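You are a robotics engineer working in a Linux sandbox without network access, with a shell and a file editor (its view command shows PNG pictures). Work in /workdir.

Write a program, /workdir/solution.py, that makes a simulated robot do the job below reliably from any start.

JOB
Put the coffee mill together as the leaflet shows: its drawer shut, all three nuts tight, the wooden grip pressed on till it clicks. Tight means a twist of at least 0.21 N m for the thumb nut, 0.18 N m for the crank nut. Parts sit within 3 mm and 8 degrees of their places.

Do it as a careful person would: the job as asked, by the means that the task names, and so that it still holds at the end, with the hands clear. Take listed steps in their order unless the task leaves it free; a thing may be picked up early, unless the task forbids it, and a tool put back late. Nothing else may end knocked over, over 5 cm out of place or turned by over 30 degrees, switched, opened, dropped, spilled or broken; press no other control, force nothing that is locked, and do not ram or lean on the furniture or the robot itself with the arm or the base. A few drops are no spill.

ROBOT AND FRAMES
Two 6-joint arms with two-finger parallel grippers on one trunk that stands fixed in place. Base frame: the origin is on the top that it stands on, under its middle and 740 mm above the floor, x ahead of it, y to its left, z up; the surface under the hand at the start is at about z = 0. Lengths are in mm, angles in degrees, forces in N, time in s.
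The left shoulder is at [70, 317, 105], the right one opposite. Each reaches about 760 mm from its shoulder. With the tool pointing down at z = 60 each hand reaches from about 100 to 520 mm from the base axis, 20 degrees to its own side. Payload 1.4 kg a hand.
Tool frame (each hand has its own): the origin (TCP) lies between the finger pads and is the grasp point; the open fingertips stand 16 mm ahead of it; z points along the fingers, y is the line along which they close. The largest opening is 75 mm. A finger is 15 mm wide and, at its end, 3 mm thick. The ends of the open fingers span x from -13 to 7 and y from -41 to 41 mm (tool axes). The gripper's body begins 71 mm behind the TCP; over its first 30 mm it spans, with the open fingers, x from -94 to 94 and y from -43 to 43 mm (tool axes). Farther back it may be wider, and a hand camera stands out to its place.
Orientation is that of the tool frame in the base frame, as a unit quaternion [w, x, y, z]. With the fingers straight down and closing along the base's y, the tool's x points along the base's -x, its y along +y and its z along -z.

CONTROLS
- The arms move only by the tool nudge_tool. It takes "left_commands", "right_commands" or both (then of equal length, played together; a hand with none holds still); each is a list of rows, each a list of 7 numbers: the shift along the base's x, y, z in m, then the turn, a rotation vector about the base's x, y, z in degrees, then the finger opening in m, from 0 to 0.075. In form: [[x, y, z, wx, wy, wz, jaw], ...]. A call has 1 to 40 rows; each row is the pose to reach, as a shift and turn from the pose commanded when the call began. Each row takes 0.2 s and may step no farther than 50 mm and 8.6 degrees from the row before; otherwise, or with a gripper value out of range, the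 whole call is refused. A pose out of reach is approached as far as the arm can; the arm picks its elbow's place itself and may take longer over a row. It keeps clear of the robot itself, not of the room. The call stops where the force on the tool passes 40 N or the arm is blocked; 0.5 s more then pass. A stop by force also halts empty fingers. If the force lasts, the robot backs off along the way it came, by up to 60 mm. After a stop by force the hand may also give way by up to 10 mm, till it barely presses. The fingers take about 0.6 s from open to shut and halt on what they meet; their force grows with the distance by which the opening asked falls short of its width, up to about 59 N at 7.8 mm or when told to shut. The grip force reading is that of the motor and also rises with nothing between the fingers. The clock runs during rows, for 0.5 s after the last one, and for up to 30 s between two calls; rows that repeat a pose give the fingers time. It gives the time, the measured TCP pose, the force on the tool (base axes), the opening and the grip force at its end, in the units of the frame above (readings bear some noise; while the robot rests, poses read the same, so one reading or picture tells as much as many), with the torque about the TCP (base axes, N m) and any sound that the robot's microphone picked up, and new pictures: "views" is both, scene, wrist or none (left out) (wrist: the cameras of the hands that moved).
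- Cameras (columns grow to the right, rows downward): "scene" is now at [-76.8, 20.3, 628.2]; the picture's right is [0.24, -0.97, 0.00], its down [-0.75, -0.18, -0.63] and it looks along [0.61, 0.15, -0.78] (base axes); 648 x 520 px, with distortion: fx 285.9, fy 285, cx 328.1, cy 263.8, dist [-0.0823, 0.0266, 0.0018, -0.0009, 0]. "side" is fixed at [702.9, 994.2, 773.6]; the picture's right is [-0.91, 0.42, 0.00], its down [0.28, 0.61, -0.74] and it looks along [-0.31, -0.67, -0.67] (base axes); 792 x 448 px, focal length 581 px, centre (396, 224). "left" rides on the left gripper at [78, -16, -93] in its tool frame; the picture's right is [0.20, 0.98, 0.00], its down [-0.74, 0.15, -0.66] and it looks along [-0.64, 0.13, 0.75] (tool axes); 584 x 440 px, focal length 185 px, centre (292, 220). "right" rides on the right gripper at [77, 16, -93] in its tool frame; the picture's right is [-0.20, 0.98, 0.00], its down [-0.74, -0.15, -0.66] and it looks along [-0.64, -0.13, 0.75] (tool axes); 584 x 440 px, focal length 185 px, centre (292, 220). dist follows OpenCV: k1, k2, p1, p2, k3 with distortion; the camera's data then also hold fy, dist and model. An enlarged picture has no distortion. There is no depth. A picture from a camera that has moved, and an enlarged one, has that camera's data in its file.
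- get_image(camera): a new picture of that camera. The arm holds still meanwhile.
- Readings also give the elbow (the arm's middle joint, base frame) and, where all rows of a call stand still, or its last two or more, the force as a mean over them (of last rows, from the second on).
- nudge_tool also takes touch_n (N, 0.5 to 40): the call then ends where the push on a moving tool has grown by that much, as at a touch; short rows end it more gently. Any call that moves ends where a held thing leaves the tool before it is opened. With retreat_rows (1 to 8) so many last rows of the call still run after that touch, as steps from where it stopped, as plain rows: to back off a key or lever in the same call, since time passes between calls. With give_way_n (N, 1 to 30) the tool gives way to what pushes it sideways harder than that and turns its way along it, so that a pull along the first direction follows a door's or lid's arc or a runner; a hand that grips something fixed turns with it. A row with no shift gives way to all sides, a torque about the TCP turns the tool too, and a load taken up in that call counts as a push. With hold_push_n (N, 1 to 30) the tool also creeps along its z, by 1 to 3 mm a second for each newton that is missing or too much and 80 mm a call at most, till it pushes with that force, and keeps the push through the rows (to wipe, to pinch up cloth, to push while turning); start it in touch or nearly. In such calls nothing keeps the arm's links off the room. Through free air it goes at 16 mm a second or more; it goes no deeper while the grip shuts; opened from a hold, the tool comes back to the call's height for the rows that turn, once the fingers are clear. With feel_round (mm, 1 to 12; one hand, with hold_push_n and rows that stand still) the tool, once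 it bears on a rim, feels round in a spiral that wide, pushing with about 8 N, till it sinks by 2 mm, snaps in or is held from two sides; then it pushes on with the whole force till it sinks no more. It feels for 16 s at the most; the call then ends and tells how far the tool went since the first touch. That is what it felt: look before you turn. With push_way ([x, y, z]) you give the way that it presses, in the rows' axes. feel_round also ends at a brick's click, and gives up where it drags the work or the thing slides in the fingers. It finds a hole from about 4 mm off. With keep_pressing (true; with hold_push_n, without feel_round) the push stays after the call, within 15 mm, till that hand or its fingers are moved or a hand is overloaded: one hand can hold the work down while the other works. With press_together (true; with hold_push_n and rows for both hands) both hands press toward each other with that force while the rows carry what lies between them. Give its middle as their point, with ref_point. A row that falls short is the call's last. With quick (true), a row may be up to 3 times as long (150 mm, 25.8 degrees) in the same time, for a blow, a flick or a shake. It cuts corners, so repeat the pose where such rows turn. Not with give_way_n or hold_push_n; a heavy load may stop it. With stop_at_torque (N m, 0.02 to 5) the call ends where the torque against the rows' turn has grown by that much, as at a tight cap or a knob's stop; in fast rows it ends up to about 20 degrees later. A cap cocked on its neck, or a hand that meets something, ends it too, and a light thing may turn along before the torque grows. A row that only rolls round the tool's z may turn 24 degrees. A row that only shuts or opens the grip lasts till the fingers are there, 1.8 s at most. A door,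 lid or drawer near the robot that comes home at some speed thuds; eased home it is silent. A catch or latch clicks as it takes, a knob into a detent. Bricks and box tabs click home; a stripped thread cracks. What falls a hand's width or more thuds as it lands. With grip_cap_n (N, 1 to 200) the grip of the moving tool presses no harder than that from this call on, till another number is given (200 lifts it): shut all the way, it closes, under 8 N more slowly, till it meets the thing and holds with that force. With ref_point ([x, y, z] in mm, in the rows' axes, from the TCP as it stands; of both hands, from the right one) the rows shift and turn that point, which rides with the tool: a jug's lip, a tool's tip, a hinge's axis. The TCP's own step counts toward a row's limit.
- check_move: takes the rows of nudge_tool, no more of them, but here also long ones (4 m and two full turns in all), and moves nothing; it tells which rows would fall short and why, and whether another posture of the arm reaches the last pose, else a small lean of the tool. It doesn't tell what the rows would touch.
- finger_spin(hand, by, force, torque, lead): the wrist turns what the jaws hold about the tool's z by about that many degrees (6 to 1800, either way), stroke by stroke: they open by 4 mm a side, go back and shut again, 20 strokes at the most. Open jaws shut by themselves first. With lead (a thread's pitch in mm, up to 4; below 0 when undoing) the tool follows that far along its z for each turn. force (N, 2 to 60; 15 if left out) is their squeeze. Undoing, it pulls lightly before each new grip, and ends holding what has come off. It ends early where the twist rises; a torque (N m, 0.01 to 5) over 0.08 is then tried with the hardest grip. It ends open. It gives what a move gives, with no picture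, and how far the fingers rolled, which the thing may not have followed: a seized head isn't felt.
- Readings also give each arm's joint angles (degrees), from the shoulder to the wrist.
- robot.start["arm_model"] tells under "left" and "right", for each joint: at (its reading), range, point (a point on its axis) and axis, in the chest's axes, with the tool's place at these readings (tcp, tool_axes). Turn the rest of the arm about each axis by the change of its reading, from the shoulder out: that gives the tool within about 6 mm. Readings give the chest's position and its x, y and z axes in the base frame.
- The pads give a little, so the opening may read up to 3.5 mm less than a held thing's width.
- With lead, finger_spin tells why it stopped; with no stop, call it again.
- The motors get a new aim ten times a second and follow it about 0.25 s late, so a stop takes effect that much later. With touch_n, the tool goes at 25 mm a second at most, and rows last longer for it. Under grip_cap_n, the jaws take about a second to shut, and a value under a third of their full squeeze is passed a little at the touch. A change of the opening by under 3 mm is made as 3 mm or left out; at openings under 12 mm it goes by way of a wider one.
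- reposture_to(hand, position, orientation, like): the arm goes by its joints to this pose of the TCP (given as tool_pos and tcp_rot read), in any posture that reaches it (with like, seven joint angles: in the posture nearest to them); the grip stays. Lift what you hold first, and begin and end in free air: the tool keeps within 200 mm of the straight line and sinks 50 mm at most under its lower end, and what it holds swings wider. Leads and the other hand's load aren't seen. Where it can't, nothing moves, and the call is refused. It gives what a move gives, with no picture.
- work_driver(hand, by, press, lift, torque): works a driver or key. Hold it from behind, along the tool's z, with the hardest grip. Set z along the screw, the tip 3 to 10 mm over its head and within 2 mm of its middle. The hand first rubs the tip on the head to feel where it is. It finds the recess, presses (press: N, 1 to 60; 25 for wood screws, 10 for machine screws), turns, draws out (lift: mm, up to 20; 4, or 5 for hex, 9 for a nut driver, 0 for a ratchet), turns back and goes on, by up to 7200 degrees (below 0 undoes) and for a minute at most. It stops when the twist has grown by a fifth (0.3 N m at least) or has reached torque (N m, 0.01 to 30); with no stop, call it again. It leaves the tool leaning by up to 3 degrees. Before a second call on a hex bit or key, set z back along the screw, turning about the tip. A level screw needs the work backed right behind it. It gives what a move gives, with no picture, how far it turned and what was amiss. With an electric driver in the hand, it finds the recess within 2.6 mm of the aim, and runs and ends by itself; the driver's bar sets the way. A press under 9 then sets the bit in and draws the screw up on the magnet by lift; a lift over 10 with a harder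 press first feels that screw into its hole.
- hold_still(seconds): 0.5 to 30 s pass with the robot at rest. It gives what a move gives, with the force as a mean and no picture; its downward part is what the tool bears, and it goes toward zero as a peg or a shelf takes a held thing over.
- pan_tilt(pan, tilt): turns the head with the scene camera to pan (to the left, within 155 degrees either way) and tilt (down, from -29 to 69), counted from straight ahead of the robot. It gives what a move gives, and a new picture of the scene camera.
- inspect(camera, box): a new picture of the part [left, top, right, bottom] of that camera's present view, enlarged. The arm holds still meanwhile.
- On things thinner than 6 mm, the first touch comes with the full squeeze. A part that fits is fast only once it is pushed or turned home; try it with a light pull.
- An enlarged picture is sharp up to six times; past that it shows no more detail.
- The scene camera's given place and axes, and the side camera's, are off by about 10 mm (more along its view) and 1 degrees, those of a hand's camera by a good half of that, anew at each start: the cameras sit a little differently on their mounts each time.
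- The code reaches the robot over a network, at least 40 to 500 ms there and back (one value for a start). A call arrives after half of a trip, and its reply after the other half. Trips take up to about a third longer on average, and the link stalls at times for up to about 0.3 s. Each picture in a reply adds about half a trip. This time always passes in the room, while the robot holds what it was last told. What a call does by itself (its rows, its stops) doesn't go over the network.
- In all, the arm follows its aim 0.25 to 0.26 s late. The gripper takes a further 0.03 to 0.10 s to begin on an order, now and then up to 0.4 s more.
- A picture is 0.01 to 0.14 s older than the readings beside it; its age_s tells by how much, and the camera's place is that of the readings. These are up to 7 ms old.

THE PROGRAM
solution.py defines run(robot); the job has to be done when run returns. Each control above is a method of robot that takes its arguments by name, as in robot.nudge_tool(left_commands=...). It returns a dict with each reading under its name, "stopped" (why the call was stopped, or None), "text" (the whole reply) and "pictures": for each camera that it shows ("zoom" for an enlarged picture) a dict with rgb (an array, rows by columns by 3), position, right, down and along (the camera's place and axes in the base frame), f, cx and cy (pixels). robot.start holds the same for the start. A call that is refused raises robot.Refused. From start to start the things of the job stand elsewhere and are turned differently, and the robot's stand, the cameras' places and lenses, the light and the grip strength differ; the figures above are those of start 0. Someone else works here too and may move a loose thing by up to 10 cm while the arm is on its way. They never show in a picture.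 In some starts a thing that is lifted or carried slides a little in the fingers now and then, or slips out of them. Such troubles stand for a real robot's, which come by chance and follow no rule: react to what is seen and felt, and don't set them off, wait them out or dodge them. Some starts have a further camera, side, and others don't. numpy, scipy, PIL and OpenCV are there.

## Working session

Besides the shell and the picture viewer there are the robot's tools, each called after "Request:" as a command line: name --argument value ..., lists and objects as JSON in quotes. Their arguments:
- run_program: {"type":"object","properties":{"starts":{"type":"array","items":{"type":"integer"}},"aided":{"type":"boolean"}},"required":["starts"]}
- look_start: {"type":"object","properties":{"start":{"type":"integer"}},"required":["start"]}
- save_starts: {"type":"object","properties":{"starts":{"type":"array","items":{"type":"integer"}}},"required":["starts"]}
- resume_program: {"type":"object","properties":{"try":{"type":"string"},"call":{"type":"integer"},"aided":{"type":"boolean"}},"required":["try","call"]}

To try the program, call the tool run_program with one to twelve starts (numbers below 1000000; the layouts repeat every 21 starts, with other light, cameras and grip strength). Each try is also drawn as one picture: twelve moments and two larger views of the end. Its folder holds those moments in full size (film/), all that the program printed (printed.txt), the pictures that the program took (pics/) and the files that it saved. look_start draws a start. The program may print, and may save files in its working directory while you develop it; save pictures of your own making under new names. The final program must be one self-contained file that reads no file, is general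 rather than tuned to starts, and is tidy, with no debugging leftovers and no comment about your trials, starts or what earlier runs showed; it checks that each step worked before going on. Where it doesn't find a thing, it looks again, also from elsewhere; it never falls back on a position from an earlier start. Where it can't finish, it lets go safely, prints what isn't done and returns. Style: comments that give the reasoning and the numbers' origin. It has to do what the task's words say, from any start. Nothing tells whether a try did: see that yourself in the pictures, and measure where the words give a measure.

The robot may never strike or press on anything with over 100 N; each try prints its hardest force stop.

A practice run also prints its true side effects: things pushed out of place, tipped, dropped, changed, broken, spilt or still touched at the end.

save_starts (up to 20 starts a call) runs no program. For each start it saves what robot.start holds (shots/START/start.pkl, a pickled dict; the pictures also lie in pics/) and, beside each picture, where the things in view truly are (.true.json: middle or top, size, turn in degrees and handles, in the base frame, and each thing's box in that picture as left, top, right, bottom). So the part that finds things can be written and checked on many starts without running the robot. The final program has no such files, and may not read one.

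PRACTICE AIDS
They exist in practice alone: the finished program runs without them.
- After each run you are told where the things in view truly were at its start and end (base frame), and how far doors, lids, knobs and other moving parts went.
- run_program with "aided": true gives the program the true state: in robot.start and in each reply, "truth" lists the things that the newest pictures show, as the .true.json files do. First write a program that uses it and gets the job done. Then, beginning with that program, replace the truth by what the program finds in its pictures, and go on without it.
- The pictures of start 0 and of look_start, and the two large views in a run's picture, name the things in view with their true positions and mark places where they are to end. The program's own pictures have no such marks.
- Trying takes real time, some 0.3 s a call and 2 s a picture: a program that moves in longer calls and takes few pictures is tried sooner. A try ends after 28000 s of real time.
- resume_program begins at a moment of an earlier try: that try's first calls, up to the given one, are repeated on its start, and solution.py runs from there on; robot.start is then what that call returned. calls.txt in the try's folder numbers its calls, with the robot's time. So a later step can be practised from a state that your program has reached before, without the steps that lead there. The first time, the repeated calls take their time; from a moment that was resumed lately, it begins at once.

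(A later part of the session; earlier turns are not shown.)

```bash
cd /workdir && cat src/h_bench.py
```

```text
# --------------------------------------------------------------------------------------
# The bench: where the things are, and looking at them with the hand cameras.
# --------------------------------------------------------------------------------------

class Thing:
    """A part. It lies loose on the table, is held by an arm, or sits in the case."""

    def __init__(self, kind, T, bench):
        self.kind, self.bench, self.lying = kind, bench, T
        self.seat = self.holder = None          # its pose in the case's frame; the arm that holds it
        self.turned = 0.0                       # how far a nut has been screwed on
        self.doubt = 5.0                        # how far off its place on the table may be

    def placed(self, x=None):
        """Its pose under a state of the calibration."""
        bearings = self.bench.bearings
        if self.holder:
            return bearings.tool(self.holder.side, self.holder.q, x) @ self.holder.hold
        if self.kind is CASE:
            return bearings.case(x)
        return self.lying if self.seat is None else bearings.case(x) @ self.seat

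    T = property(placed)

    @property
    def middle(self):
        return apply(self.T, self.kind.middle)

    @property
    def loose(self):
        """Whether it may be picked up and put aside."""
        return self.seat is None and not self.holder and not self.in_block and self.kind not in (CASE, BLOCK, LEAFLET)

    @property
    def in_block(self):
        return self.kind is SPINDLE and self.seat is None and not self.holder and tilt_of(self.lying) < 20

    def blocks(self):
        if tilt_of(self.T) < 20:
            return placed_blocks(self.kind.blocks, flat(*self.T[:2, 3], yaw_of(self.T), self.T[2, 3]))
        # Tipped over, it takes up the box that holds it.
        frame = flat(*self.middle[:2], heading(self.T[:3, 2]))
        points = apply(inv(frame) @ self.T, self.kind.mesh.points)
        return placed_blocks([slab(*np.c_[points.min(0), points.max(0)].ravel())], frame)


def levelled(kind, T, rough):
    """A fitted pose, turned about its middle till it lies as the rough one does."""
    about = apply(rough, kind.middle)
    if tilt_of(rough) > 60:
        turn = heading(T[:3, 2]) - heading(rough[:3, 2])
    else:
        turn = yaw_of(T) - yaw_of(rough) if kind.period else 0
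    return shifted(turned(rough, turn * Z, about), apply(T, kind.middle) - about)


def on_the_table(view, kind, T, rough):
    """A fitted pose, levelled and moved along the line of sight till it is as low as the rough one."""
    eye, middle = view.camera[:3, 3], apply(T, kind.middle)
    return shifted(levelled(kind, T, rough), (middle - eye) * (apply(rough, kind.middle) - middle)[2] / (middle - eye)[2])


class Bench(Rig):
    def __init__(self, robot):
        super().__init__(robot)
        self.things = []
        self.table_tints = {name: table_tint(View(picture)) for name, picture in self.lenses.items()}
        self.shunned = []                   # (side, tool pose, cost) of ways that were barred or went wrong
        self.front_evidence = 0.0           # how much better the case has fitted than its mirror image

    def surroundings(self):
        """Blocks to keep out of, besides the things."""
        return []

    def the(self, kind):
        return next(thing for thing in self.things if thing.kind is kind)

    def arm_balls(self, side, q, gap):
        """A whole arm, more coarsely."""
        links, T = link_balls(side, q)
        hand = hand_balls(gap, self.bearings.mount(side)[:3, 3])[::-3]
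        return np.vstack([links, np.c_[apply(T, hand[:, :3]), hand[:, 3] + 5]])

    def room(self, arm, skip=(), extra=()):
        other = arm.other
        blocks = [thing.blocks() for thing in self.things if thing not in skip and thing is not arm.held]
        return Room(arm.side, self.bearings.mount(arm.side)[:3, 3], blocks + list(extra),
                    self.arm_balls(other.side, other.true_q, other.gap), self.surroundings())

    def travel(self, arm, T, jaw=None, pace=1.0):
        """Go to a pose by a path that keeps clear of everything."""
        load = None
        if arm.held:
            load = balls_of(arm.held.kind)
            load[:, :3] = apply(arm.hold, load[:, :3])
        goal = solve_arm(arm.side, T)
        path = None if goal is None else self.room(arm).path(arm.true_q, goal, arm.gap if jaw is None else max(arm.gap, jaw), load)
        if path is None:
            raise Trouble("there is no free path")
        arm.follow(path, pace, jaw, rest=1)

    def others_than(self, *things, near=None):
        """The meshes that may hide something near a point."""
        return [(other.kind.mesh, other.T) for other in self.things
                if other not in things and norm((other.middle - near)[:2]) < 140 + other.kind.radius]

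    def look(self, name, points=None, around=0.0):
        return self.blank_arms(super().look(name, points, around))

    def look_at(self, thing, name, around):
        return self.look(name, apply(thing.T, thing.kind.mesh.points), max(around, thing.kind.margin))

    def blank_arms(self, view):
        for side, arm in self.arms.items():
            links, T = link_balls(side, arm.true_q)
            hand = hand_balls(arm.gap, self.bearings.mount(side)[:3, 3])
            hand[:, :3] = apply(T, hand[:, :3])
            for balls in (links[:5], links[4:6], links[5:10]) + (() if side == view.name else (links[9:], hand[:-8], hand[-8:])):
                fill(view.blind, view, (balls[:, None, :3] + balls[:, 3:, None] * SPHERE).reshape(-1, 3), grow=4)
        return view

    def colours(self, view, without=()):
        """A view's colours, with the robot and the known things covered."""
        colours = Colours(view, self.table_tints[view.name])
        for mesh in view.hiders:
            fill(colours.covered, view, apply(view.camera, mesh.points), mesh.faces, 1.5)
        for mesh in FIXTURES:
            fill(colours.covered, view, mesh.points, grow=5)
        for thing in self.things:
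            if thing not in without:
                self.cover(colours, thing)
        return colours

    @staticmethod
    def cover(colours, thing):
        mesh = thing.kind.mesh
        if thing.kind is LEAFLET:
            fill(colours.covered, colours.view, apply(thing.T, np.vstack([mesh.points, [(-210, 195, 0), (210, 195, 0)]])), grow=8)
        else:
            fill(colours.covered, colours.view, apply(thing.T, mesh.points), mesh.faces, 3.5)

    def spare(self, name, thing):
        """Millimetres to leave around a thing so that it is surely in an enlarged picture."""
        doubt = self.bearings.doubt(Viewpoint(name, self.given(name), self.bearings), thing.placed, thing.middle)
        return 4 + 3 * math.sqrt(np.trace(doubt[:3, :3]) / 3)

    def sight_case(self, name, least=0.45):
        """Learn from a picture of the case. Gives the fit, or None."""
        case = self.the(CASE)
        view = self.look_at(case, name, self.spare(name, case))
        others = self.others_than(case, near=case.middle)
        fit = self.bearings.learn(view, CASE.mesh, self.bearings.case, others, least=least)
        if fit and self.front_evidence < 0.5 and not any(thing.seat is not None for thing in self.things):
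            # Only the plinth, the label and the drawer's opening tell its front from its back.
            both = [refine([view], CASE.mesh, fit.T @ flat(0, 0, turn), spread(0.5, 0.2), case.middle, others) for turn in (0, 180)]
            self.front_evidence += both[0].cover - both[1].cover
            if self.front_evidence < 0:
                self.bearings.x[Bearings.PLACE[2]] += 180
                self.front_evidence *= -1
        return fit

    def sight_fingers(self, arm):
        """Learn the camera's mount from a picture of the fingers."""
        tips = [(x, y * (arm.gap / 2 + 8), z) for x, z in ((0, 15), (0, -35), (-35, -30)) for y in (-1, 1)]
        view = self.look(arm.side, apply(arm.T, tips), 14)
        view.hiders = []
        return self.bearings.learn(view, finger_mesh(arm.gap), lambda x: self.bearings.tool(arm.side, view.given, x),
                                   noise=spread(0.5, 0.3), least=0.6)

    def sight_loose(self, thing, name):
        """Fit a thing on the table about where it is thought to be. Gives the view and the fit, or None."""
        kind, T = thing.kind, thing.T
        view = self.look_at(thing, name, self.spare(name, thing) + 2.5 * thing.doubt)
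        colours, others = self.colours(view, [thing]), self.others_than(thing, near=thing.middle)
        blurred = self.bearings.doubt(view, thing.placed, thing.middle)

        def fitted(guess, prior):
            # Far from the case, a hand may be up to 5 mm higher or lower than the calibration has it.
            fits = [locate(view, kind.mesh, guess, prior + spread((0, 0, up), (up / 8, up / 8, 0)), apply(guess, kind.middle), others, tries=4, restarts=6)
                    for up in ((0.3,) if name == "scene" else (0.8, 4))]
            return fits[-1] if fits[-1].cover > fits[0].cover + 0.06 or fits[0].strain > 4 else fits[0]

        def guesses():
            yield T, blurred + spread((thing.doubt, thing.doubt, 0), (0.2, 0.2, 1.5 * thing.doubt))
            # Failing that, its colours show where to begin.
            stance = pose(-T[:3, 3] * (1, 1, 0)) @ T
            for blob in colours.blobs()[:4] if thing.loose else ():
                if colours.area(kind.paint, blob) > 0.2 * kind.paint_area:
                    for _, guess in colours.guess(kind, stance, blob)[:2]:
                        yield guess, blurred / 4 + spread((2, 2, 1), (0.2, 0.2, 6))

        for fit in itertools.starmap(fitted, guesses()):
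            # The spindle is too thin to show a colour.
            if fit.cover > 0.4 and fit.strain < 6 and (kind is SPINDLE or colours.agreement(kind.mesh, fit.T)[0][0] > 0.3):
                return view, fit
        return None

    def sight_seated(self, thing, name, shift, turn):
        """Fit a part that is on the mill, allowing it so much play. Gives the fit, or None."""
        kind = thing.kind
        view = self.look_at(thing, name, 8 + 2.5 * np.max(shift))
        pivot = thing.T[:3, 3]
        prior = self.bearings.doubt(view, thing.placed, pivot) + spread(shift, turn, self.bearings.case()) + spread(0.7, 0.2)
        fit = locate(view, kind.mesh, thing.T, prior, pivot, self.others_than(thing, near=thing.middle), tries=4, restarts=6)
        return fit if fit.cover > 0.4 and fit.count > 40 and fit.strain < 5 else None

    def sight_spindle(self, name):
        """The spindle leans by up to 5 degrees, most of all under the crank. Gives its top as the
        rings and the hub around it show it, or None."""
        stack = [thing for thing in self.things if thing.kind in (SPINDLE, GRIND_RING, LOCK_RING, CRANK) and thing.seat is not None]
        C = self.bearings.case()
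        mesh = join([SPINDLE_END] + [(CRANK_HUB if thing.kind is CRANK else thing.kind.mesh).at(pose((0, 0, FITTINGS[thing.kind].seat)))
                                     for thing in stack if thing.kind is not SPINDLE])
        view, foot = self.look(name, apply(C, mesh.points), 25), apply(C, (0, 0, SPINDLE_FOOT))
        prior = self.bearings.doubt(view, self.bearings.case, foot) + spread(1.2, (1.2, 1.2, 0))
        fit = locate(view, mesh, C, prior, foot, self.others_than(*stack, near=foot), tries=4, restarts=8)
        return apply(fit.T, (0, 0, SPINDLE_TOP)) if fit.cover > 0.4 and fit.strain < 5 else None

    def sight_held(self, arm, slip=1.0, tilt=3.0):
        """Measure how the thing sits in the fingers. The pads fix its sideways place, but it
        may have slid on them or turned about the line on which they close."""
        thing = arm.held
        view = self.look_at(thing, arm.side, 4 + 4 * slip)
        prior = spread((0.15 * slip, 0.6, 1.5 * slip), (1.0, tilt * slip, 1.5), rz(heading(arm.T[:3, 1]) - 90))
        fit = locate(view, thing.kind.mesh, thing.T, prior, apply(arm.T, (0, 0, 8)), self.others_than(thing, near=thing.middle),
                     tries=3, restarts=6)
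        if fit.cover < 0.4:
            return None
        arm.hold = inv(arm.T) @ fit.T
        return fit

    def sight_tilt(self, arm):
        """A hand's own camera hardly tells whether a thin rod tilts toward it, so another one is asked."""
        thing, pivot, closing = arm.held, apply(arm.T, (0, 0, 8)), arm.T[:3, 1]
        for name in ("scene", arm.other.side):
            view = self.look_at(thing, name, 12)
            prior = self.bearings.doubt(view, thing.placed, pivot) + spread(1.0, (0.3, 3, 0.3), rz(heading(closing) - 90))
            fit = locate(view, thing.kind.mesh, thing.T, prior, pivot, self.others_than(thing, near=thing.middle), tries=4, restarts=4)
            if fit.cover > 0.5 and closing @ fit.covariance[3:, 3:] @ closing < 1:
                arm.hold = inv(arm.T) @ turned(thing.T, closing * (fit.step[3:] @ closing), pivot)
                self.sight_held(arm, tilt=0.3)
                return fit
        return None
```

```bash
cd /workdir && cat src/i_survey.py
```

```text
# --------------------------------------------------------------------------------------
# Finding the things.
# --------------------------------------------------------------------------------------

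WANTED = (LEAFLET, CASE, BLOCK, DRAWER, HOPPER, CRANK, COVER, BURR, GRIND_RING, GRIP, THUMB_NUT, THUMB_NUT,
          CRANK_NUT, LOCK_RING, CONE, SLEEVE, WASHER)


def parked(side, azimuth):
    """Drawn back and up, over everything but the leaflet."""
    return pose(ARM_FOOT[side] * (1, 1, 0) + 190 * along(azimuth) + 270 * Z, tool_rot(azimuth, 45))


class Survey(Bench):
    def __init__(self, robot):
        super().__init__(robot)
        self.table = None           # the table's outline, as far as it has been seen
        self.refuted = []           # (kind, place) of finds that a closer look didn't bear out

    def missing(self):
        kinds = list(WANTED)
        for thing in self.things:
            if thing.kind in kinds:
                kinds.remove(thing.kind)
        return kinds

    def surroundings(self):
        """The wall behind the leaflet, and a ceiling over whatever hasn't been found yet."""
        blocks = []
        missing = [kind for kind in self.missing() if kind is not LEAFLET]
        if missing:
            tallest = max(SPINDLE_IN_BLOCK + SPINDLE_LENGTH if kind is BLOCK else kind.height for kind in missing)
            blocks.append(placed_blocks([slab(-2000, 2000, -2000, 2000, 0, tallest)], np.eye(4)))
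        if LEAFLET not in self.missing():
            T = self.the(LEAFLET).T
            edge = max(((self.table - T[:2, 3]) @ T[:2, 1]).max(), LEAFLET.blocks[0, 1] * 2)
            blocks.append(placed_blocks([slab(-2000, 2000, edge, edge + 500, 0, 2000)], T))
        return blocks

    def on_table(self, points):
        """How far inside the table's outline these points lie."""
        sides = np.roll(self.table, -1, 0) - self.table
        inward = np.c_[-sides[:, 1], sides[:, 0]] / np.linalg.norm(sides, axis=1, keepdims=True)
        return ((np.atleast_2d(points)[:, None, :2] - self.table) * inward).sum(2).min(1)

    def trace_table(self, colours):
        rim = colours.view.on_level(colours.table_hull, 0)[:, :2]
        rim = np.vstack([rim] + ([] if self.table is None else [self.table]))
        self.table = cv2.convexHull(np.clip(rim, -2000, 2000).astype(np.float32))[:, 0].astype(float)

    def park(self, *arms, avoid=None):
        """Out of the scene camera's way, and clear of the balls to avoid: straight ahead, or as near to that as may be."""
        for arm in arms or self.arms.values():
            room, outward = self.room(arm), np.sign(ARM_FOOT[arm.side][1])

            def clearance(T):
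                if avoid is None:
                    return min(room.at(T, 75), 35)
                return min(room.at(T, 75), 35, least_gap(self.arm_balls(arm.side, solve_arm(arm.side, T), 75), avoid) - 25)

            T = max((parked(arm.side, outward * azimuth) for azimuth in (5, 18, 32, -10, 48, 65, 85, 105)), key=clearance)
            if apart(T, arm.T)[0] > 15:
                self.travel(arm, T)

    @staticmethod
    def lay(thing, view, fit):
        """Take a thing's place from a fit. A camera's aim is good to 0.15 degrees on the head and
        0.6 on a hand, which tells the more the flatter it looks across the table."""
        thing.lying = on_the_table(view, thing.kind, fit.T, thing.lying)
        sight = thing.middle - view.camera[:3, 3]
        thing.doubt = 2 + math.radians(0.15 if view.name == "scene" else 0.6) * (sight @ sight) / abs(sight[2])

    def identify(self, colours, blob, kinds, toppled=False):
        """Which of these kinds shows on this blob, by its colours and then by its edges. Gives the thing or None."""
        view, guesses = colours.view, []
        for kind in set(kinds):
            if colours.area(kind.paint, blob) > 0.2 * kind.paint_area:
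                for stance in kind.stances[:None if toppled else 1]:
                    guesses += [(score, kind, T) for score, T in colours.guess(kind, stance, blob)[:3] if score > 0.25]
        guesses.sort(key=lambda guess: -guess[0])
        best, found = 1.15, None
        for score, kind, T in guesses[:6]:
            if score < guesses[0][0] - 0.25 or any(k is kind and norm(p - T[:3, 3]) < 12 for k, p in self.refuted):
                continue
            thing = Thing(kind, T, self)
            slide = 1.5 + kind.radius / 15
            prior = self.bearings.doubt(view, thing.placed, thing.middle) * 0.25 + spread((slide, slide, 0.3), (0.2, 0.2, 6))
            fit = locate(view, kind.mesh, T, prior, thing.middle, self.others_than(near=thing.middle),
                         (0, -6, 6) if kind.radius > 40 and T[2, 2] > 0.9 else (0,), 3)
            score, shown = colours.agreement(kind.mesh, fit.T)
            self.note(kind, fit, score, shown)
            if fit.cover > 0.35 and score[0] > 0.4 and shown[0] > 0.35 and fit.cover + score[0] > best:
                # What is largely hidden is left for another camera.
                self.lay(thing, view, fit)
                best, found = fit.cover + score[0], thing if shown[0] > 0.65 else None
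        return found

    def find_leaflet(self, colours):
        """It is too like the wall to be told by its colour, so its foot is looked for."""
        view, best, found = colours.view, 1.2, None
        bare = colours.like("table")
        for T in colours.straight_feet(420):
            fit = locate(view, LEAFLET.mesh, T, spread((12, 5, 8), (0.6, 0.6, 2), T), tries=3)
            # The fit may catch on the printed frame, so it only tells the place along the foot's line.
            T = shifted(T, T[:3, 0] * (T[:3, 0] @ (on_the_table(view, LEAFLET, fit.T, T) - T)[:3, 3]))
            # A strip of table lies before its foot; behind the board none shows.
            front, face = (view.project(apply(T, [(x, y, z) for x in range(-200, 201, 10) for y, z in rows]))
                           for rows in ([(-20, 0)], [(10, 17), (35, 60), (70, 120), (130, 225)]))
            free = view.sample(front, 1 - colours.covered) * view.inside(front)
            score = (view.sample(front, bare) * free).sum() / (free.sum() + 3) - 3 * view.sample(face, bare).mean()
            self.note(LEAFLET, fit, [score], [free.mean()])
            if fit.cover > 0.45 and fit.cover + score > best:
                best, found = fit.cover + score, Thing(LEAFLET, T, self)
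        if found:
            self.things.append(found)
            self.cover(colours, found)

    def note(self, *a):
        pass

    def adopt(self, thing):
        self.things.append(thing)
        if thing.kind is CASE:
            self.bearings.forget_case(thing.lying, 20, 3)
        if thing.kind is BLOCK and not any(other.kind is SPINDLE for other in self.things):
            self.things.append(Thing(SPINDLE, shifted(thing.T, SPINDLE_IN_BLOCK * Z), self))

    def search(self, name, kinds=WANTED, toppled=False):
        """Look for the missing ones of these kinds with a camera. Gives the wide picture's colours."""
        wide = self.colours(self.look(name))
        if name == "scene":
            self.trace_table(wide)
        if LEAFLET in kinds and LEAFLET in self.missing():
            self.find_leaflet(wide)
        tried = []
        while True:
            wanted = [kind for kind in self.missing() if kind in kinds and kind is not LEAFLET]
            blobs = [(blob, wide.view.on_level(blob.mean(0), 0)) for blob in wide.blobs()] if wanted else []
            blobs = [(blob, p) for blob, p in blobs if all(norm(p - before) > 12 for before in tried)
                     and min(norm(p - foot) for foot in ARM_FOOT.values()) < 900 and norm(p - wide.view.camera[:3, 3]) < wide.view.f * 4.5
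                     and any(wide.area(kind.paint, blob) > 0.1 * kind.paint_area for kind in wanted)]
            if not blobs or len(tried) > 40:
                return wide
            blob, p = blobs[0]
            tried.append(p)
            close = self.colours(self.look(name, wide.view.on_level(blob, 10), 25))
            for blob in close.blobs():
                # What touches the picture's edge gets a picture of its own.
                mine = close.view.inside(blob, 3).all() or norm(close.view.on_level(blob.mean(0), 0) - p) < 40
                while mine and len(blob) > 30:
                    thing = self.identify(close, blob, [kind for kind in wanted if kind in self.missing()], toppled)
                    if not thing:
                        break
                    self.adopt(thing)
                    self.cover(wide, thing)
                    self.cover(close, thing)
                    blob = blob[close.covered[blob[:, 1], blob[:, 0]] == 0]

    def viewpoints(self, arm, target, distances):
        """Tool poses from which the hand camera sees a point above its fingers, nearest first."""
        room, eye = self.room(arm), self.bearings.mount(arm.side)[:3, 3]
        bearing = heading(target - ARM_FOOT[arm.side])
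        for distance in distances:
            found = []
            for swing, down, skew in itertools.product((0, -35, 35, -70, 70), (30, 42, 54, 66, 78), (0, -25, 25)):
                R = tool_rot(bearing + swing + skew, 80 - down)
                T = pose(target - distance * rz(bearing + swing) @ ry(down)[:, 0] - R @ eye, R)
                if slack(arm.side, T) > 5 and room.at(T, 75) > 22:
                    ray = np.linspace(apply(T, eye), target, 40)[:-3]
                    if gaps_to(room.solids, np.c_[ray, np.zeros(len(ray))]).min() > 5:
                        found.append(T)
            if found:
                yield found

    def calibrate(self, arm, count=5):
        """Sight the case from postures as unlike each other as may be."""
        target = apply(self.the(CASE).T, (0, 0, 92))
        rings = self.viewpoints(arm, target, (210, 270, 340, 420, 510, 610, 720))
        poses = [T for ring_ in itertools.islice(rings, 2) for T in ring_]
        joints = np.array([solve_arm(arm.side, T) for T in poses]).reshape(-1, 6) * (1, 1, 1, 1, 1, 0.6)
        done, unlike = 0, -np.abs(joints - np.median(joints, 0)).sum(1) if poses else []
        for attempt in range(min(len(poses), count + 4)):
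            k = int(np.argmax(unlike))
            distances = np.linalg.norm(joints - joints[k], axis=1)
            unlike = np.minimum(unlike, distances) if attempt else distances
            try:
                self.travel(arm, poses[k])
            except Trouble:
                continue
            done += self.sight_case(arm.side) is not None
            if done == count:
                break
        if done < 2:
            raise Trouble(f"the {arm.side} hand's camera can't make out the case")

    def go_and_see(self, target, distances):
        """Bring a hand camera to where it sees a point, steeply and from near by. Gives that arm, or None."""
        options = [(norm(T[:3, 3] - target) + 200 * abs(T[2, 2] + 0.9), arm, T) for arm in self.arms.values()
                   if not arm.held for T in next(self.viewpoints(arm, target, distances), [])]
        for _, arm, T in sorted(options, key=lambda option: option[0])[:3]:
            try:
                self.travel(arm, T)
                return arm
            except Trouble:
                continue
        return None

    def find_all(self, toppled=False):
        """Search till nothing is missing: with the scene camera, then with the hands behind whatever hid the table from it."""
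        ticks = np.arange(-900, 900, 25.0)
        cells = np.array([(x, y, 8) for x in ticks for y in ticks])
        reach = np.min([np.linalg.norm(cells - foot, axis=1) for foot in ARM_FOOT.values()], 0)
        cells = cells[(reach < 800) & (reach > 90) & (self.on_table(cells) > 10)]
        cells = cells[gaps_to(self.room(self.arms["left"]).solids, np.c_[cells, np.full(len(cells), 8)]).min(1) > 0]
        # The parts were laid out around the case, so the cells near it are the likeliest.
        unseen = np.exp(-np.linalg.norm(cells - self.the(CASE).middle, axis=1) / 250)

        def sweep(name):
            wide = self.search(name, toppled=toppled)
            at = wide.view.project(cells)
            near = wide.view.inside(at) & (wide.view.local(cells)[:, 2] > 20) & (np.linalg.norm(wide.view.local(cells), axis=1) < wide.view.f * 4)
            # A blob that wasn't recognised stays worth another look.
            unseen[near] *= 1 - 0.9 * wide.view.sample(at[near], wide.like("table") * (1 - wide.covered))

        sweep("scene")
        for _ in range(16):
            if not self.missing():
                break
            nearness = np.exp(-(np.linalg.norm(cells[:, None] - cells, axis=2) / 50) ** 2).astype(np.float32)
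            k = int(np.argmax(unseen * (nearness @ unseen)))
            unseen *= 1 - 0.6 * nearness[k]
            arm = self.go_and_see(cells[k], (260, 340, 430, 530))
            if arm:
                sweep(arm.side)
                if self.missing():
                    self.park(arm)
                    sweep("scene")
        if self.missing():
            raise Trouble("not found: " + ", ".join(kind.name for kind in self.missing()))
        # What was only glimpsed from afar gets a closer look.
        for thing in self.things:
            if thing.doubt > 9 and thing.seat is None and thing.kind is not CASE:
                arm = self.go_and_see(thing.middle, (220, 280, 340))
                seen = arm and self.sight_loose(thing, arm.side)
                if seen:
                    self.lay(thing, *seen)
                thing.doubt = min(thing.doubt, 9)

    def forget(self, thing):
        """The spindle is found by its block, so the two are forgotten together."""
        pair = (BLOCK, SPINDLE) if thing.kind in (BLOCK, SPINDLE) and self.the(SPINDLE).in_block else ()
        self.things = [other for other in self.things if other is not thing and other.kind not in pair]

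    def find_case(self, name):
        """Sight the case, which may have been nudged or even moved."""
        for shift, turn, least in ((0.3, 0.2, 0.45), (4, 3, 0.5), (35, 10, 0.55)):
            before = self.bearings.P.copy()
            self.bearings.loosen_case(shift, turn)
            if self.sight_case(name, least):
                return True
            self.bearings.P = before
        return False

    def check_things(self):
        """Someone else works here too: see that no bare table shows where a thing was, and find what has gone."""
        view = self.look("scene")
        bare = Colours(view, self.table_tints["scene"]).like("table")
        for thing in [thing for thing in self.things if thing.loose or thing.kind in (CASE, BLOCK)]:
            points, paints, shown = patches(view, thing.kind.mesh, thing.T, self.others_than(thing, near=thing.middle), 80)
            at = view.project(apply(thing.T, points[shown & (paints != "mirror")]))
            at = at[view.sample(at, view.blind) == 0]
            if len(at) < 12 or view.sample(at, bare).mean() < (0.1 if thing.kind is CASE else 0.25 if thing.kind.radius > 25 else 0.5):
                continue
            if thing.kind is CASE:
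                self.find_case("scene")
                continue
            seen = thing.loose and self.sight_loose(thing, "scene")
            if seen:
                self.lay(thing, *seen)
            else:
                self.forget(thing)
        if self.missing():
            self.search("scene", toppled=True)
        if self.missing():
            self.park()
            self.find_all(toppled=True)

    def survey(self):
        for arm in self.arms.values():
            arm.line(shifted(arm.T, 20 * Z))
            arm.follow([arm.true_q, solve_arm(arm.side, parked(arm.side, arm.q[0]))], rest=1)
            for jaw in (45, 75):
                arm.grip(jaw)
                self.sight_fingers(arm)
        self.search("scene", (LEAFLET, CASE))
        if LEAFLET in self.missing():
            raise Trouble("the leaflet isn't in sight")
        self.park()
        self.search("scene", (CASE, BLOCK))
        if CASE in self.missing():
            raise Trouble("the case isn't in sight")
        self.sight_case("scene")
        for arm in sorted(self.arms.values(), key=lambda arm: norm(ARM_FOOT[arm.side] - self.the(CASE).middle)):
            self.calibrate(arm)
            self.park(arm)
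        # The scene camera's place is better known now, so what it saw is looked at anew.
        self.sight_case("scene")
        leaflet = self.the(LEAFLET)
        self.things, self.table = [self.the(CASE)], None
        self.search("scene", (LEAFLET,))
        if LEAFLET in self.missing():
            self.things.append(leaflet)
        self.find_all()
```

```bash
cd /workdir && cat src/g_rig.py && cat src/x_dev.py
```

```text
# --------------------------------------------------------------------------------------
# The robot. Callers give and get true poses; the calibration turns them into readings.
# --------------------------------------------------------------------------------------

class Trouble(Exception):
    """A step didn't work as planned."""


class Barred(Trouble):
    """The controller wouldn't go where a plan leads; nothing has been tried yet."""


class Arm:
    def __init__(self, side, rig):
        self.side, self.rig = side, rig
        self.q = self.read = self.aim = None                   # read joints and pose, commanded pose
        self.gap = self.twist = None                           # read opening, and torque about the vertical
        self.jaw = 75.0                                        # commanded opening
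        self.held = self.hold = self.grasp = None              # the thing, its pose in the tool frame, how it was taken

    def take(self, reply):
        w, *xyz = reply[self.side + "_tcp_rot"]
        R = Rotation.from_quat([*xyz, w]).as_matrix()
        by_joints = forward(self.side, joints_from_reading(self.side, reply[self.side + "_joint angles"]))
        # Both readings of the orientation are rounded, so their mean is better than either.
        self.read = pose(reply[self.side + "_tool_pos"], between(pose(R=R), by_joints, 0.5)[:3, :3])
        q = solve_arm(self.side, self.read)
        self.q = joints_from_reading(self.side, reply[self.side + "_joint angles"]) if q is None else q
        self.gap, self.twist = reply[self.side + "_finger_gap"], reply[self.side + "_torque"][2]
        if self.aim is None:
            self.aim = self.read

    @property
    def T(self):
        return self.rig.bearings.tool(self.side, self.q)

    @property
    def other(self):
        return self.rig.arms[SIDES[self.side == "left"]]

    @property
    def true_q(self):
        return self.q + self.rig.bearings.bend(self.side, self.q)

    @property
    def aimed(self):
        """The true pose that the present command stands for."""
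        q = solve_arm(self.side, self.aim)
        return self.rig.bearings.tool(self.side, self.q if q is None else q)

    def command_for(self, T):
        q = solve_arm(self.side, T)
        if q is None:
            raise Trouble("a pose is out of reach")
        return forward(self.side, self.rig.bearings.reading_for(self.side, q))

    def rows(self, aims, jaws):
        return {self.side + "_commands": [[float(v) for v in (*(A[:3, 3] - self.aim[:3, 3]) / 1000, *rotvec(A @ inv(self.aim)), np.clip(jaw, 0, 75) / 1000)]
                                          for A, jaw in zip(aims, jaws)]}

    def may_reach(self, T, jaw):
        return "no clear posture" not in self.rig.robot.check_move(**self.rows([self.command_for(T)], [jaw]))["text"]

    def play(self, aims, jaws=None, pressing=False, **options):
        """Send commanded poses as rows, with an opening for each. Only a stop on torque is no trouble."""
        jaws = np.broadcast_to(self.jaw if jaws is None else jaws, len(aims))
        for first in range(0, len(aims), 40):
            part = slice(first, first + 40)
            try:
                reply = self.rig.take(self.rig.robot.nudge_tool(**self.rows(aims[part], jaws[part]), **options))
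            except self.rig.robot.Refused as refusal:
                raise Trouble(f"a move was refused: {refusal}") from refusal
            self.aim, self.jaw = aims[part][-1], float(jaws[part][-1])
            distance, angle = apart(self.aim, self.read)
            if reply["stopped"] or "out of reach" in reply["text"] and (distance > 70 or angle > 20 or not pressing and distance > 15):
                self.aim = self.read
                if "stop_at_torque" in options and re.search("torque|twist", reply["stopped"] or ""):
                    break
                raise Trouble(reply["stopped"] or ("the arm would meet the robot" if "would meet" in reply["text"] else "the arm couldn't follow"))
        return reply

    def glide(self, aims, pace=1.0, jaw=None, rest=0):
        """Run through commanded poses, easing in and out. At pace 1 a row is 40 mm or 7.5 degrees."""
        aims = [self.aim] + list(aims)
        marks = np.cumsum([0] + [max(d / 40, a / 7.5, 1e-6) for d, a in map(apart, aims, aims[1:])]) / pace
        rows = []
        for start, end in itertools.pairwise(np.linspace(0, marks[-1], math.ceil(marks[-1] / 33) + 1)):
            count = math.ceil(end - start + min(2.0, 1.5 * (end - start)))
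            speeds = np.minimum(1, np.minimum(np.arange(count) + 1, count - np.arange(count)) / 3)
            for mark in start + (end - start) * np.cumsum(speeds) / speeds.sum():
                k = min(max(np.searchsorted(marks, mark), 1), len(aims) - 1)
                rows.append(between(aims[k - 1], aims[k], (mark - marks[k - 1]) / (marks[k] - marks[k - 1])))
        return self.play(rows + rows[-1:] * rest, jaw)

    def line(self, *poses, speed=100, jaw=None, rest=0):
        """Straight lines through true poses, at up to `speed` mm/s."""
        return self.glide([self.command_for(T) for T in poses], speed / 200, jaw, rest)

    def follow(self, path, pace=1.0, jaw=None, rest=0):
        """Along a path of true joint angles."""
        dense = [a + (b - a) * share for a, b in itertools.pairwise(path)
                 for share in np.linspace(0, 1, math.ceil(np.abs(b - a).max() / 4) + 2)[1:]]
        return self.glide([forward(self.side, self.rig.bearings.reading_for(self.side, q)) for q in dense], pace, jaw, rest)

    def trim(self, share=1.0):
        """Rows are relative, so a load's droop is made good by counting from where the hand is."""
        self.aim = between(self.aim, self.read, share)

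    def grip(self, jaw, **options):
        return self.play([self.aim] * 2, jaw, **options)


class Rig:
    def __init__(self, robot):
        self.robot = robot
        self.arms = {side: Arm(side, self) for side in SIDES}
        self.take(robot.start)
        self.lenses = dict(robot.start["pictures"])
        self.bearings = Bearings({side: inv(self.arms[side].read) @ camera_pose(self.lenses[side]) for side in SIDES})

    def take(self, reply):
        for arm in self.arms.values():
            if arm.side + "_tool_pos" in reply:
                arm.take(reply)
        return reply

    def turn_head(self, pan, tilt):
        reply = self.take(self.robot.pan_tilt(pan=float(pan), tilt=float(np.clip(tilt, -29, 69))))
        self.lenses["scene"] = reply["pictures"]["scene"]

    def given(self, name):
        return camera_pose(self.lenses["scene"]) if name == "scene" else self.arms[name].q.copy()

    def box_around(self, name, points):
        """The box of that camera's picture that holds these points, of the picture's own shape."""
        lens = self.lenses[name]
        size = vec(*lens["rgb"].shape[1::-1])
        if points is None:
            return [0, 0, *size]
        local = apply(inv(self.bearings.camera(name, self.given(name))), points)
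        rays = np.clip(local[:, :2] / np.maximum(local[:, 2:], 10), -1.7, 1.7)
        k1, k2 = lens.get("dist", (0, 0))[:2]
        squares = (rays ** 2).sum(1, keepdims=True)
        at = rays * (1 + k1 * squares + k2 * squares ** 2) * lens["f"] + (lens["cx"], lens["cy"])
        low, high = np.clip(at.min(0), 0, size), np.clip(at.max(0), 0, size)
        half = size / 2 * np.clip(((high - low) / size).max(), 1 / 6, 1)      # sharp up to six times
        middle = np.clip((low + high) / 2, half, size - half)
        return [*(middle - half), *(middle + half)]

    def look(self, name, points=None, around=0.0):
        """A picture, enlarged to show these points with `around` mm to spare."""
        if points is not None:
            points = np.atleast_2d(points)
            points = (points[::len(points) // 200 + 1, None] + around * np.vstack([np.eye(3), -np.eye(3)])).reshape(-1, 3)
        box = [float(v) for v in self.box_around(name, points)]
        picture = self.robot.inspect(camera=name, box=box)["pictures"]["zoom"]
        given = camera_pose(picture) if name == "scene" else self.given(name)
        view = View(picture, self.bearings.camera(name, given))
        view.name, view.given = name, given
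        if name != "scene":
            view.hiders = [finger_mesh(self.arms[name].gap).at(inv(self.bearings.mount(name)))]
        return view

    def renew(self, view):
        """Bring a view's camera pose up to date with the calibration."""
        view.camera = self.bearings.camera(view.name, view.given)
        return view


# ---- development only ----
import pickle, os, traceback
np.set_printoptions(precision=1,suppress=True,linewidth=220)
_LOG=open('log.txt','a')
_CALLS=open('replies.txt','a')
def log(*a):
    print(*a,file=_LOG,flush=True)
def truth_things(t):
    t=t['things'] if isinstance(t,dict) else t
    out={}
    for x in t: out[x['name']+('2' if x['name'] in out else '')]=x
    return out
TRUTH={}; _T0=time.time()
class Spy:
    def __init__(s,robot):
        s._r=robot; s.start=robot.start; s.Refused=robot.Refused; s.n=0; s.calls=0; s.clock=0; s.truth=robot.start.get('truth'); s.last=robot.start
        if s.truth: TRUTH.update(truth_things(s.truth))
    def __getattr__(s,name):
        f=getattr(s._r,name)
        def call(**k):
            r=f(**k); s.calls+=1; s.clock=r.get('clock',s.clock)
            if 'left_tool_pos' in r: s.last=r
            if r.get('truth'): s.truth=r['truth']; TRUTH.update(truth_things(s.truth))
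            extra=[l for l in r['text'].split('\n') if not l.startswith(('left_','right_','chest','clock','head pan','truth'))] if name not in('inspect','get_image') else []
            side='left' if 'left_commands' in k else 'right' if 'right_commands' in k else None
            print('#%d %.1f [%.0f] %s'%(s.calls,s.clock,time.time()-_T0,name),[len(v) if isinstance(v,list) else v for v in k.values()],[l[:400] for l in extra],
                  side and (side,r[side+'_tool_pos'],r[side+'_force'],r[side+'_finger_gap'],r[side+'_grasp_force']),file=_CALLS,flush=True)
            if r.get('stopped') or any(w in r['text'] for w in ('sound','heard','click','thud','crack','reach')): log('   !! #%d %.0fs %s'%(s.calls,s.clock,name),r.get('stopped'),[e[:200] for e in extra])
            return r
        return call
_look=Rig.look
def _look2(self,name,points=None,around=0.0):
    v=_look(self,name,points,around); s=self.robot; v.n=s.n
    d=dict(f=v.f,cx=v.centre[0]+.5,cy=v.centre[1]+.5,camera=v.camera,name=name,given=v.given,x=self.bearings.x.copy(),P=self.bearings.P.astype(np.float32),mounts=self.bearings.mounts,truth=s.truth,call=s.calls,
           q={k:a.q for k,a in self.arms.items()},gap={k:a.gap for k,a in self.arms.items()},T={k:a.T for k,a in self.arms.items()},
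           things=[(t.kind.name,t.T) for t in getattr(self,'things',[])],
           png=cv2.imencode('.jpg',v.rgb[...,::-1],[cv2.IMWRITE_JPEG_QUALITY,97])[1])
    pickle.dump(d,open('v%03d.pkl'%s.n,'wb')); s.n+=1
    return v
Rig.look=_look2
NAMES={'mill case':(CASE,(0,8)),'grounds drawer':(DRAWER,(0,-33.5)),'outer burr':(BURR,(0,0)),'steel spindle':(SPINDLE,(0,0)),'thrust washer':(WASHER,(0,0)),'cone burr':(CONE,(0,0)),'spindle sleeve':(SLEEVE,(0,0)),'red hopper':(HOPPER,(0,0)),'hopper cover':(COVER,(0,0)),'notched grind ring':(GRIND_RING,(0,0)),'lock ring':(LOCK_RING,(0,0)),'crank arm':(CRANK,(-34.5,0)),'thumb nut':(THUMB_NUT,(0,0)),'thumb nut2':(THUMB_NUT,(0,0)),'crank nut':(CRANK_NUT,(0,0)),'wooden crank grip':(GRIP,(0,0))}
def true_pose(n,t=None):
    t=t or TRUTH[n]; k,off=NAMES[n]
    return flat(*t['centre'][:2],t['yaw'],t['foot_top_z'][0])@pose((*off,0))
def truth_of(b,thing):
    """the true pose of a thing in the true case's frame, from the newest picture"""
    c=[(norm(vec(*x['centre'])-thing.middle),x) for x in b.robot.truth or [] if x['name'] in NAMES and NAMES[x['name']][0] is thing.kind]
    if not c or 'mill case' not in TRUTH: return ''
    x=min(c,key=lambda c:c[0])[1]; T=inv(true_pose('mill case'))@true_pose(x['name'],x)
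    return 'TRUE %s yaw %.0f tilt %s'%(T[:3,3],yaw_of(T),x['tilt'])
def _d(x):
    if isinstance(x,Thing): return x.kind.name
    if isinstance(x,Kind): return x.name
    if isinstance(x,Arm): return x.side
    if isinstance(x,Way): return 'way(%s lean %.0f w%.0f score %.0f extra %s blk %s)'%(x.side,math.degrees(math.acos(np.clip(-x.grasp.tool[2,2],-1,1))),x.grasp.width,x.score,x.extra if np.isscalar(x.extra) else '',[t.kind.name for t in x.blockers])
    if isinstance(x,Fit): return 'fit(%.2f n%d s%.1f %s)'%(x.cover,x.count,x.strain,x.step)
    if isinstance(x,np.ndarray) and x.size==3: return str(x)
    if isinstance(x,tuple): return ' '.join(map(_d,x)).strip()
    if isinstance(x,(str,bool,type(None))): return str(x)
    if isinstance(x,(int,float)): return '%.1f'%x
    return ''
def _at(b): return '#%d %.0fs'%(b.robot.calls,b.robot.clock)
def _after(cls,name):
    f=getattr(cls,name)
    def w(self,*a,**k):
        r=f(self,*a,**k); t=next((x for x in a if isinstance(x,Thing)),None) or next((x.held for x in a if isinstance(x,Arm)),None)
        log('      %s v%d #%d'%(name,self.robot.n-1,self.robot.calls),_d(a),'=>',_d(r),truth_of(self,t) if t and name in('sight_seated','sight_tilt') else ''); return r
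    setattr(cls,name,w)
def _before(cls,name):
    f=getattr(cls,name)
    def w(self,*a,**k):
        log('  >',name,_at(self),'cpu %.0f'%time.process_time(),_d(a)); return f(self,*a,**k)
    setattr(cls,name,w)
for _n in ('sight_case','sight_fingers','sight_loose','sight_seated','sight_held','sight_tilt','sight_spindle'): _after(Bench,_n)
for _n in ('take_thing','put_down','rake','slide_case','clear','put_away','find_all','forget','reach_crank','screw','swing_crank','feel_in'): _before(Mill,_n)
_adopt=Survey.adopt
def _adopt2(self,t):
    _adopt(self,t); log('      FOUND',t.kind.name,t.middle,'%.0f'%yaw_of(t.T),'v%d'%(self.robot.n-1))
Survey.adopt=_adopt2
_sink=Hands.sink
def _sink2(self,arm,T,*a,**k):
    C=inv(self.bearings.case()); H=arm.hold if arm.held else np.eye(4); p0=(C@arm.T@H)[:3,3]; r=_sink(self,arm,T,*a,**k)
    log('        sink #%d'%self.robot.calls,r,p0,'->',(C@arm.T@H)[:3,3],'short %.1f'%(arm.T[2,3]-T[2,3]),'F',self.robot.last[arm.side+'_force']); return r
Hands.sink=_sink2
def _stroked(self,nut,arm,helper,tight,angle):
    k=self.k=getattr(self,'k',0)+1 if nut.turned>130 else 0
    if self.robot.truth and (tight or k%6==2): self.robot.get_image(camera='scene')
    log('        stroke',k,_at(self),'twist %.2f gap %.1f turned %.2f %s %.0f'%(arm.twist,arm.gap,nut.turned/360,'TIGHT' if tight else '',angle),'lag',(arm.aimed-arm.T)[:3,3],'%.1f'%rotvec(arm.aim@inv(arm.read))[2],'z %.1f'%nut.seat[2,3],helper and (helper.aimed-helper.T)[:3,3] if helper else '',truth_of(self,nut) if tight or k%6==2 else '')
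Mill.stroked=_stroked
def _troubled(self,t): log('  TROUBLE',_at(self),t,[f.name for f in traceback.extract_tb(t.__traceback__)][1:])
Mill.troubled=_troubled
def _shared():
    g=globals(); out={n:v for n,v in g.items() if isinstance(v,(Kind,type)) and n[0]!='_'}
    for k,gs in GRASPS.items(): out.update({'%s/%d'%(k.name,i):x for i,x in enumerate(gs+SHIFTS.get(k,[]))})
    return out
def dump(b,tag):
    b.take(b.robot.hold_still(seconds=0.5)); ids={id(v):n for n,v in _shared().items()}; ids[id(b.robot)]='robot'
    class P(pickle.Pickler):
        def persistent_id(s,o): return ids.get(id(o))
    lenses=b.lenses; b.lenses={n:{k:(v if k!='rgb' else np.broadcast_to(np.uint8(0),v.shape[:2]+(0,))) for k,v in l.items()} for n,l in lenses.items()}
    P(open('state_%s.pkl'%tag,'wb')).dump((b,TRUTH,b.robot.calls,b.robot.n)); b.lenses=lenses
def load_state(f,robot):
    sh=_shared(); sh['robot']=robot
    class U(pickle.Unpickler):
        def persistent_load(s,n): return sh[n]
    b,t,robot.calls,robot.n=U(open(f,'rb')).load(); TRUTH.update(t); return b
def report(b):
    if not b.robot.truth: return
    b.robot.get_image(camera='scene')
    for t in b.things:
        if t.seat is not None: log('END',t.kind.name,truth_of(b,t))
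def drive(b,first=0,last=99):
    steps=b.steps()
    try:
        for k,step in list(enumerate(steps))[first:last]:
            log('STEP',k,step[0],_at(b),'cpu %.0f'%time.process_time(),'real %.0f'%(time.time()-_T0)); b.insist(*step[1:]); dump(b,k+1); log('   state',k+1,'call',b.robot.calls)
        log('ALL DONE',_at(b))
    except Trouble as e: log('FAILED',_at(b),e); print('FAILED',e)
    except Exception: log('CRASH',_at(b),traceback.format_exc()); print('CRASH'); return
    b.stand_clear(); report(b); log('FINISHED',_at(b),'cpu %.0f'%time.process_time(),'real %.0f'%(time.time()-_T0))
def run(robot):
    drive(Mill(Spy(robot)))
```

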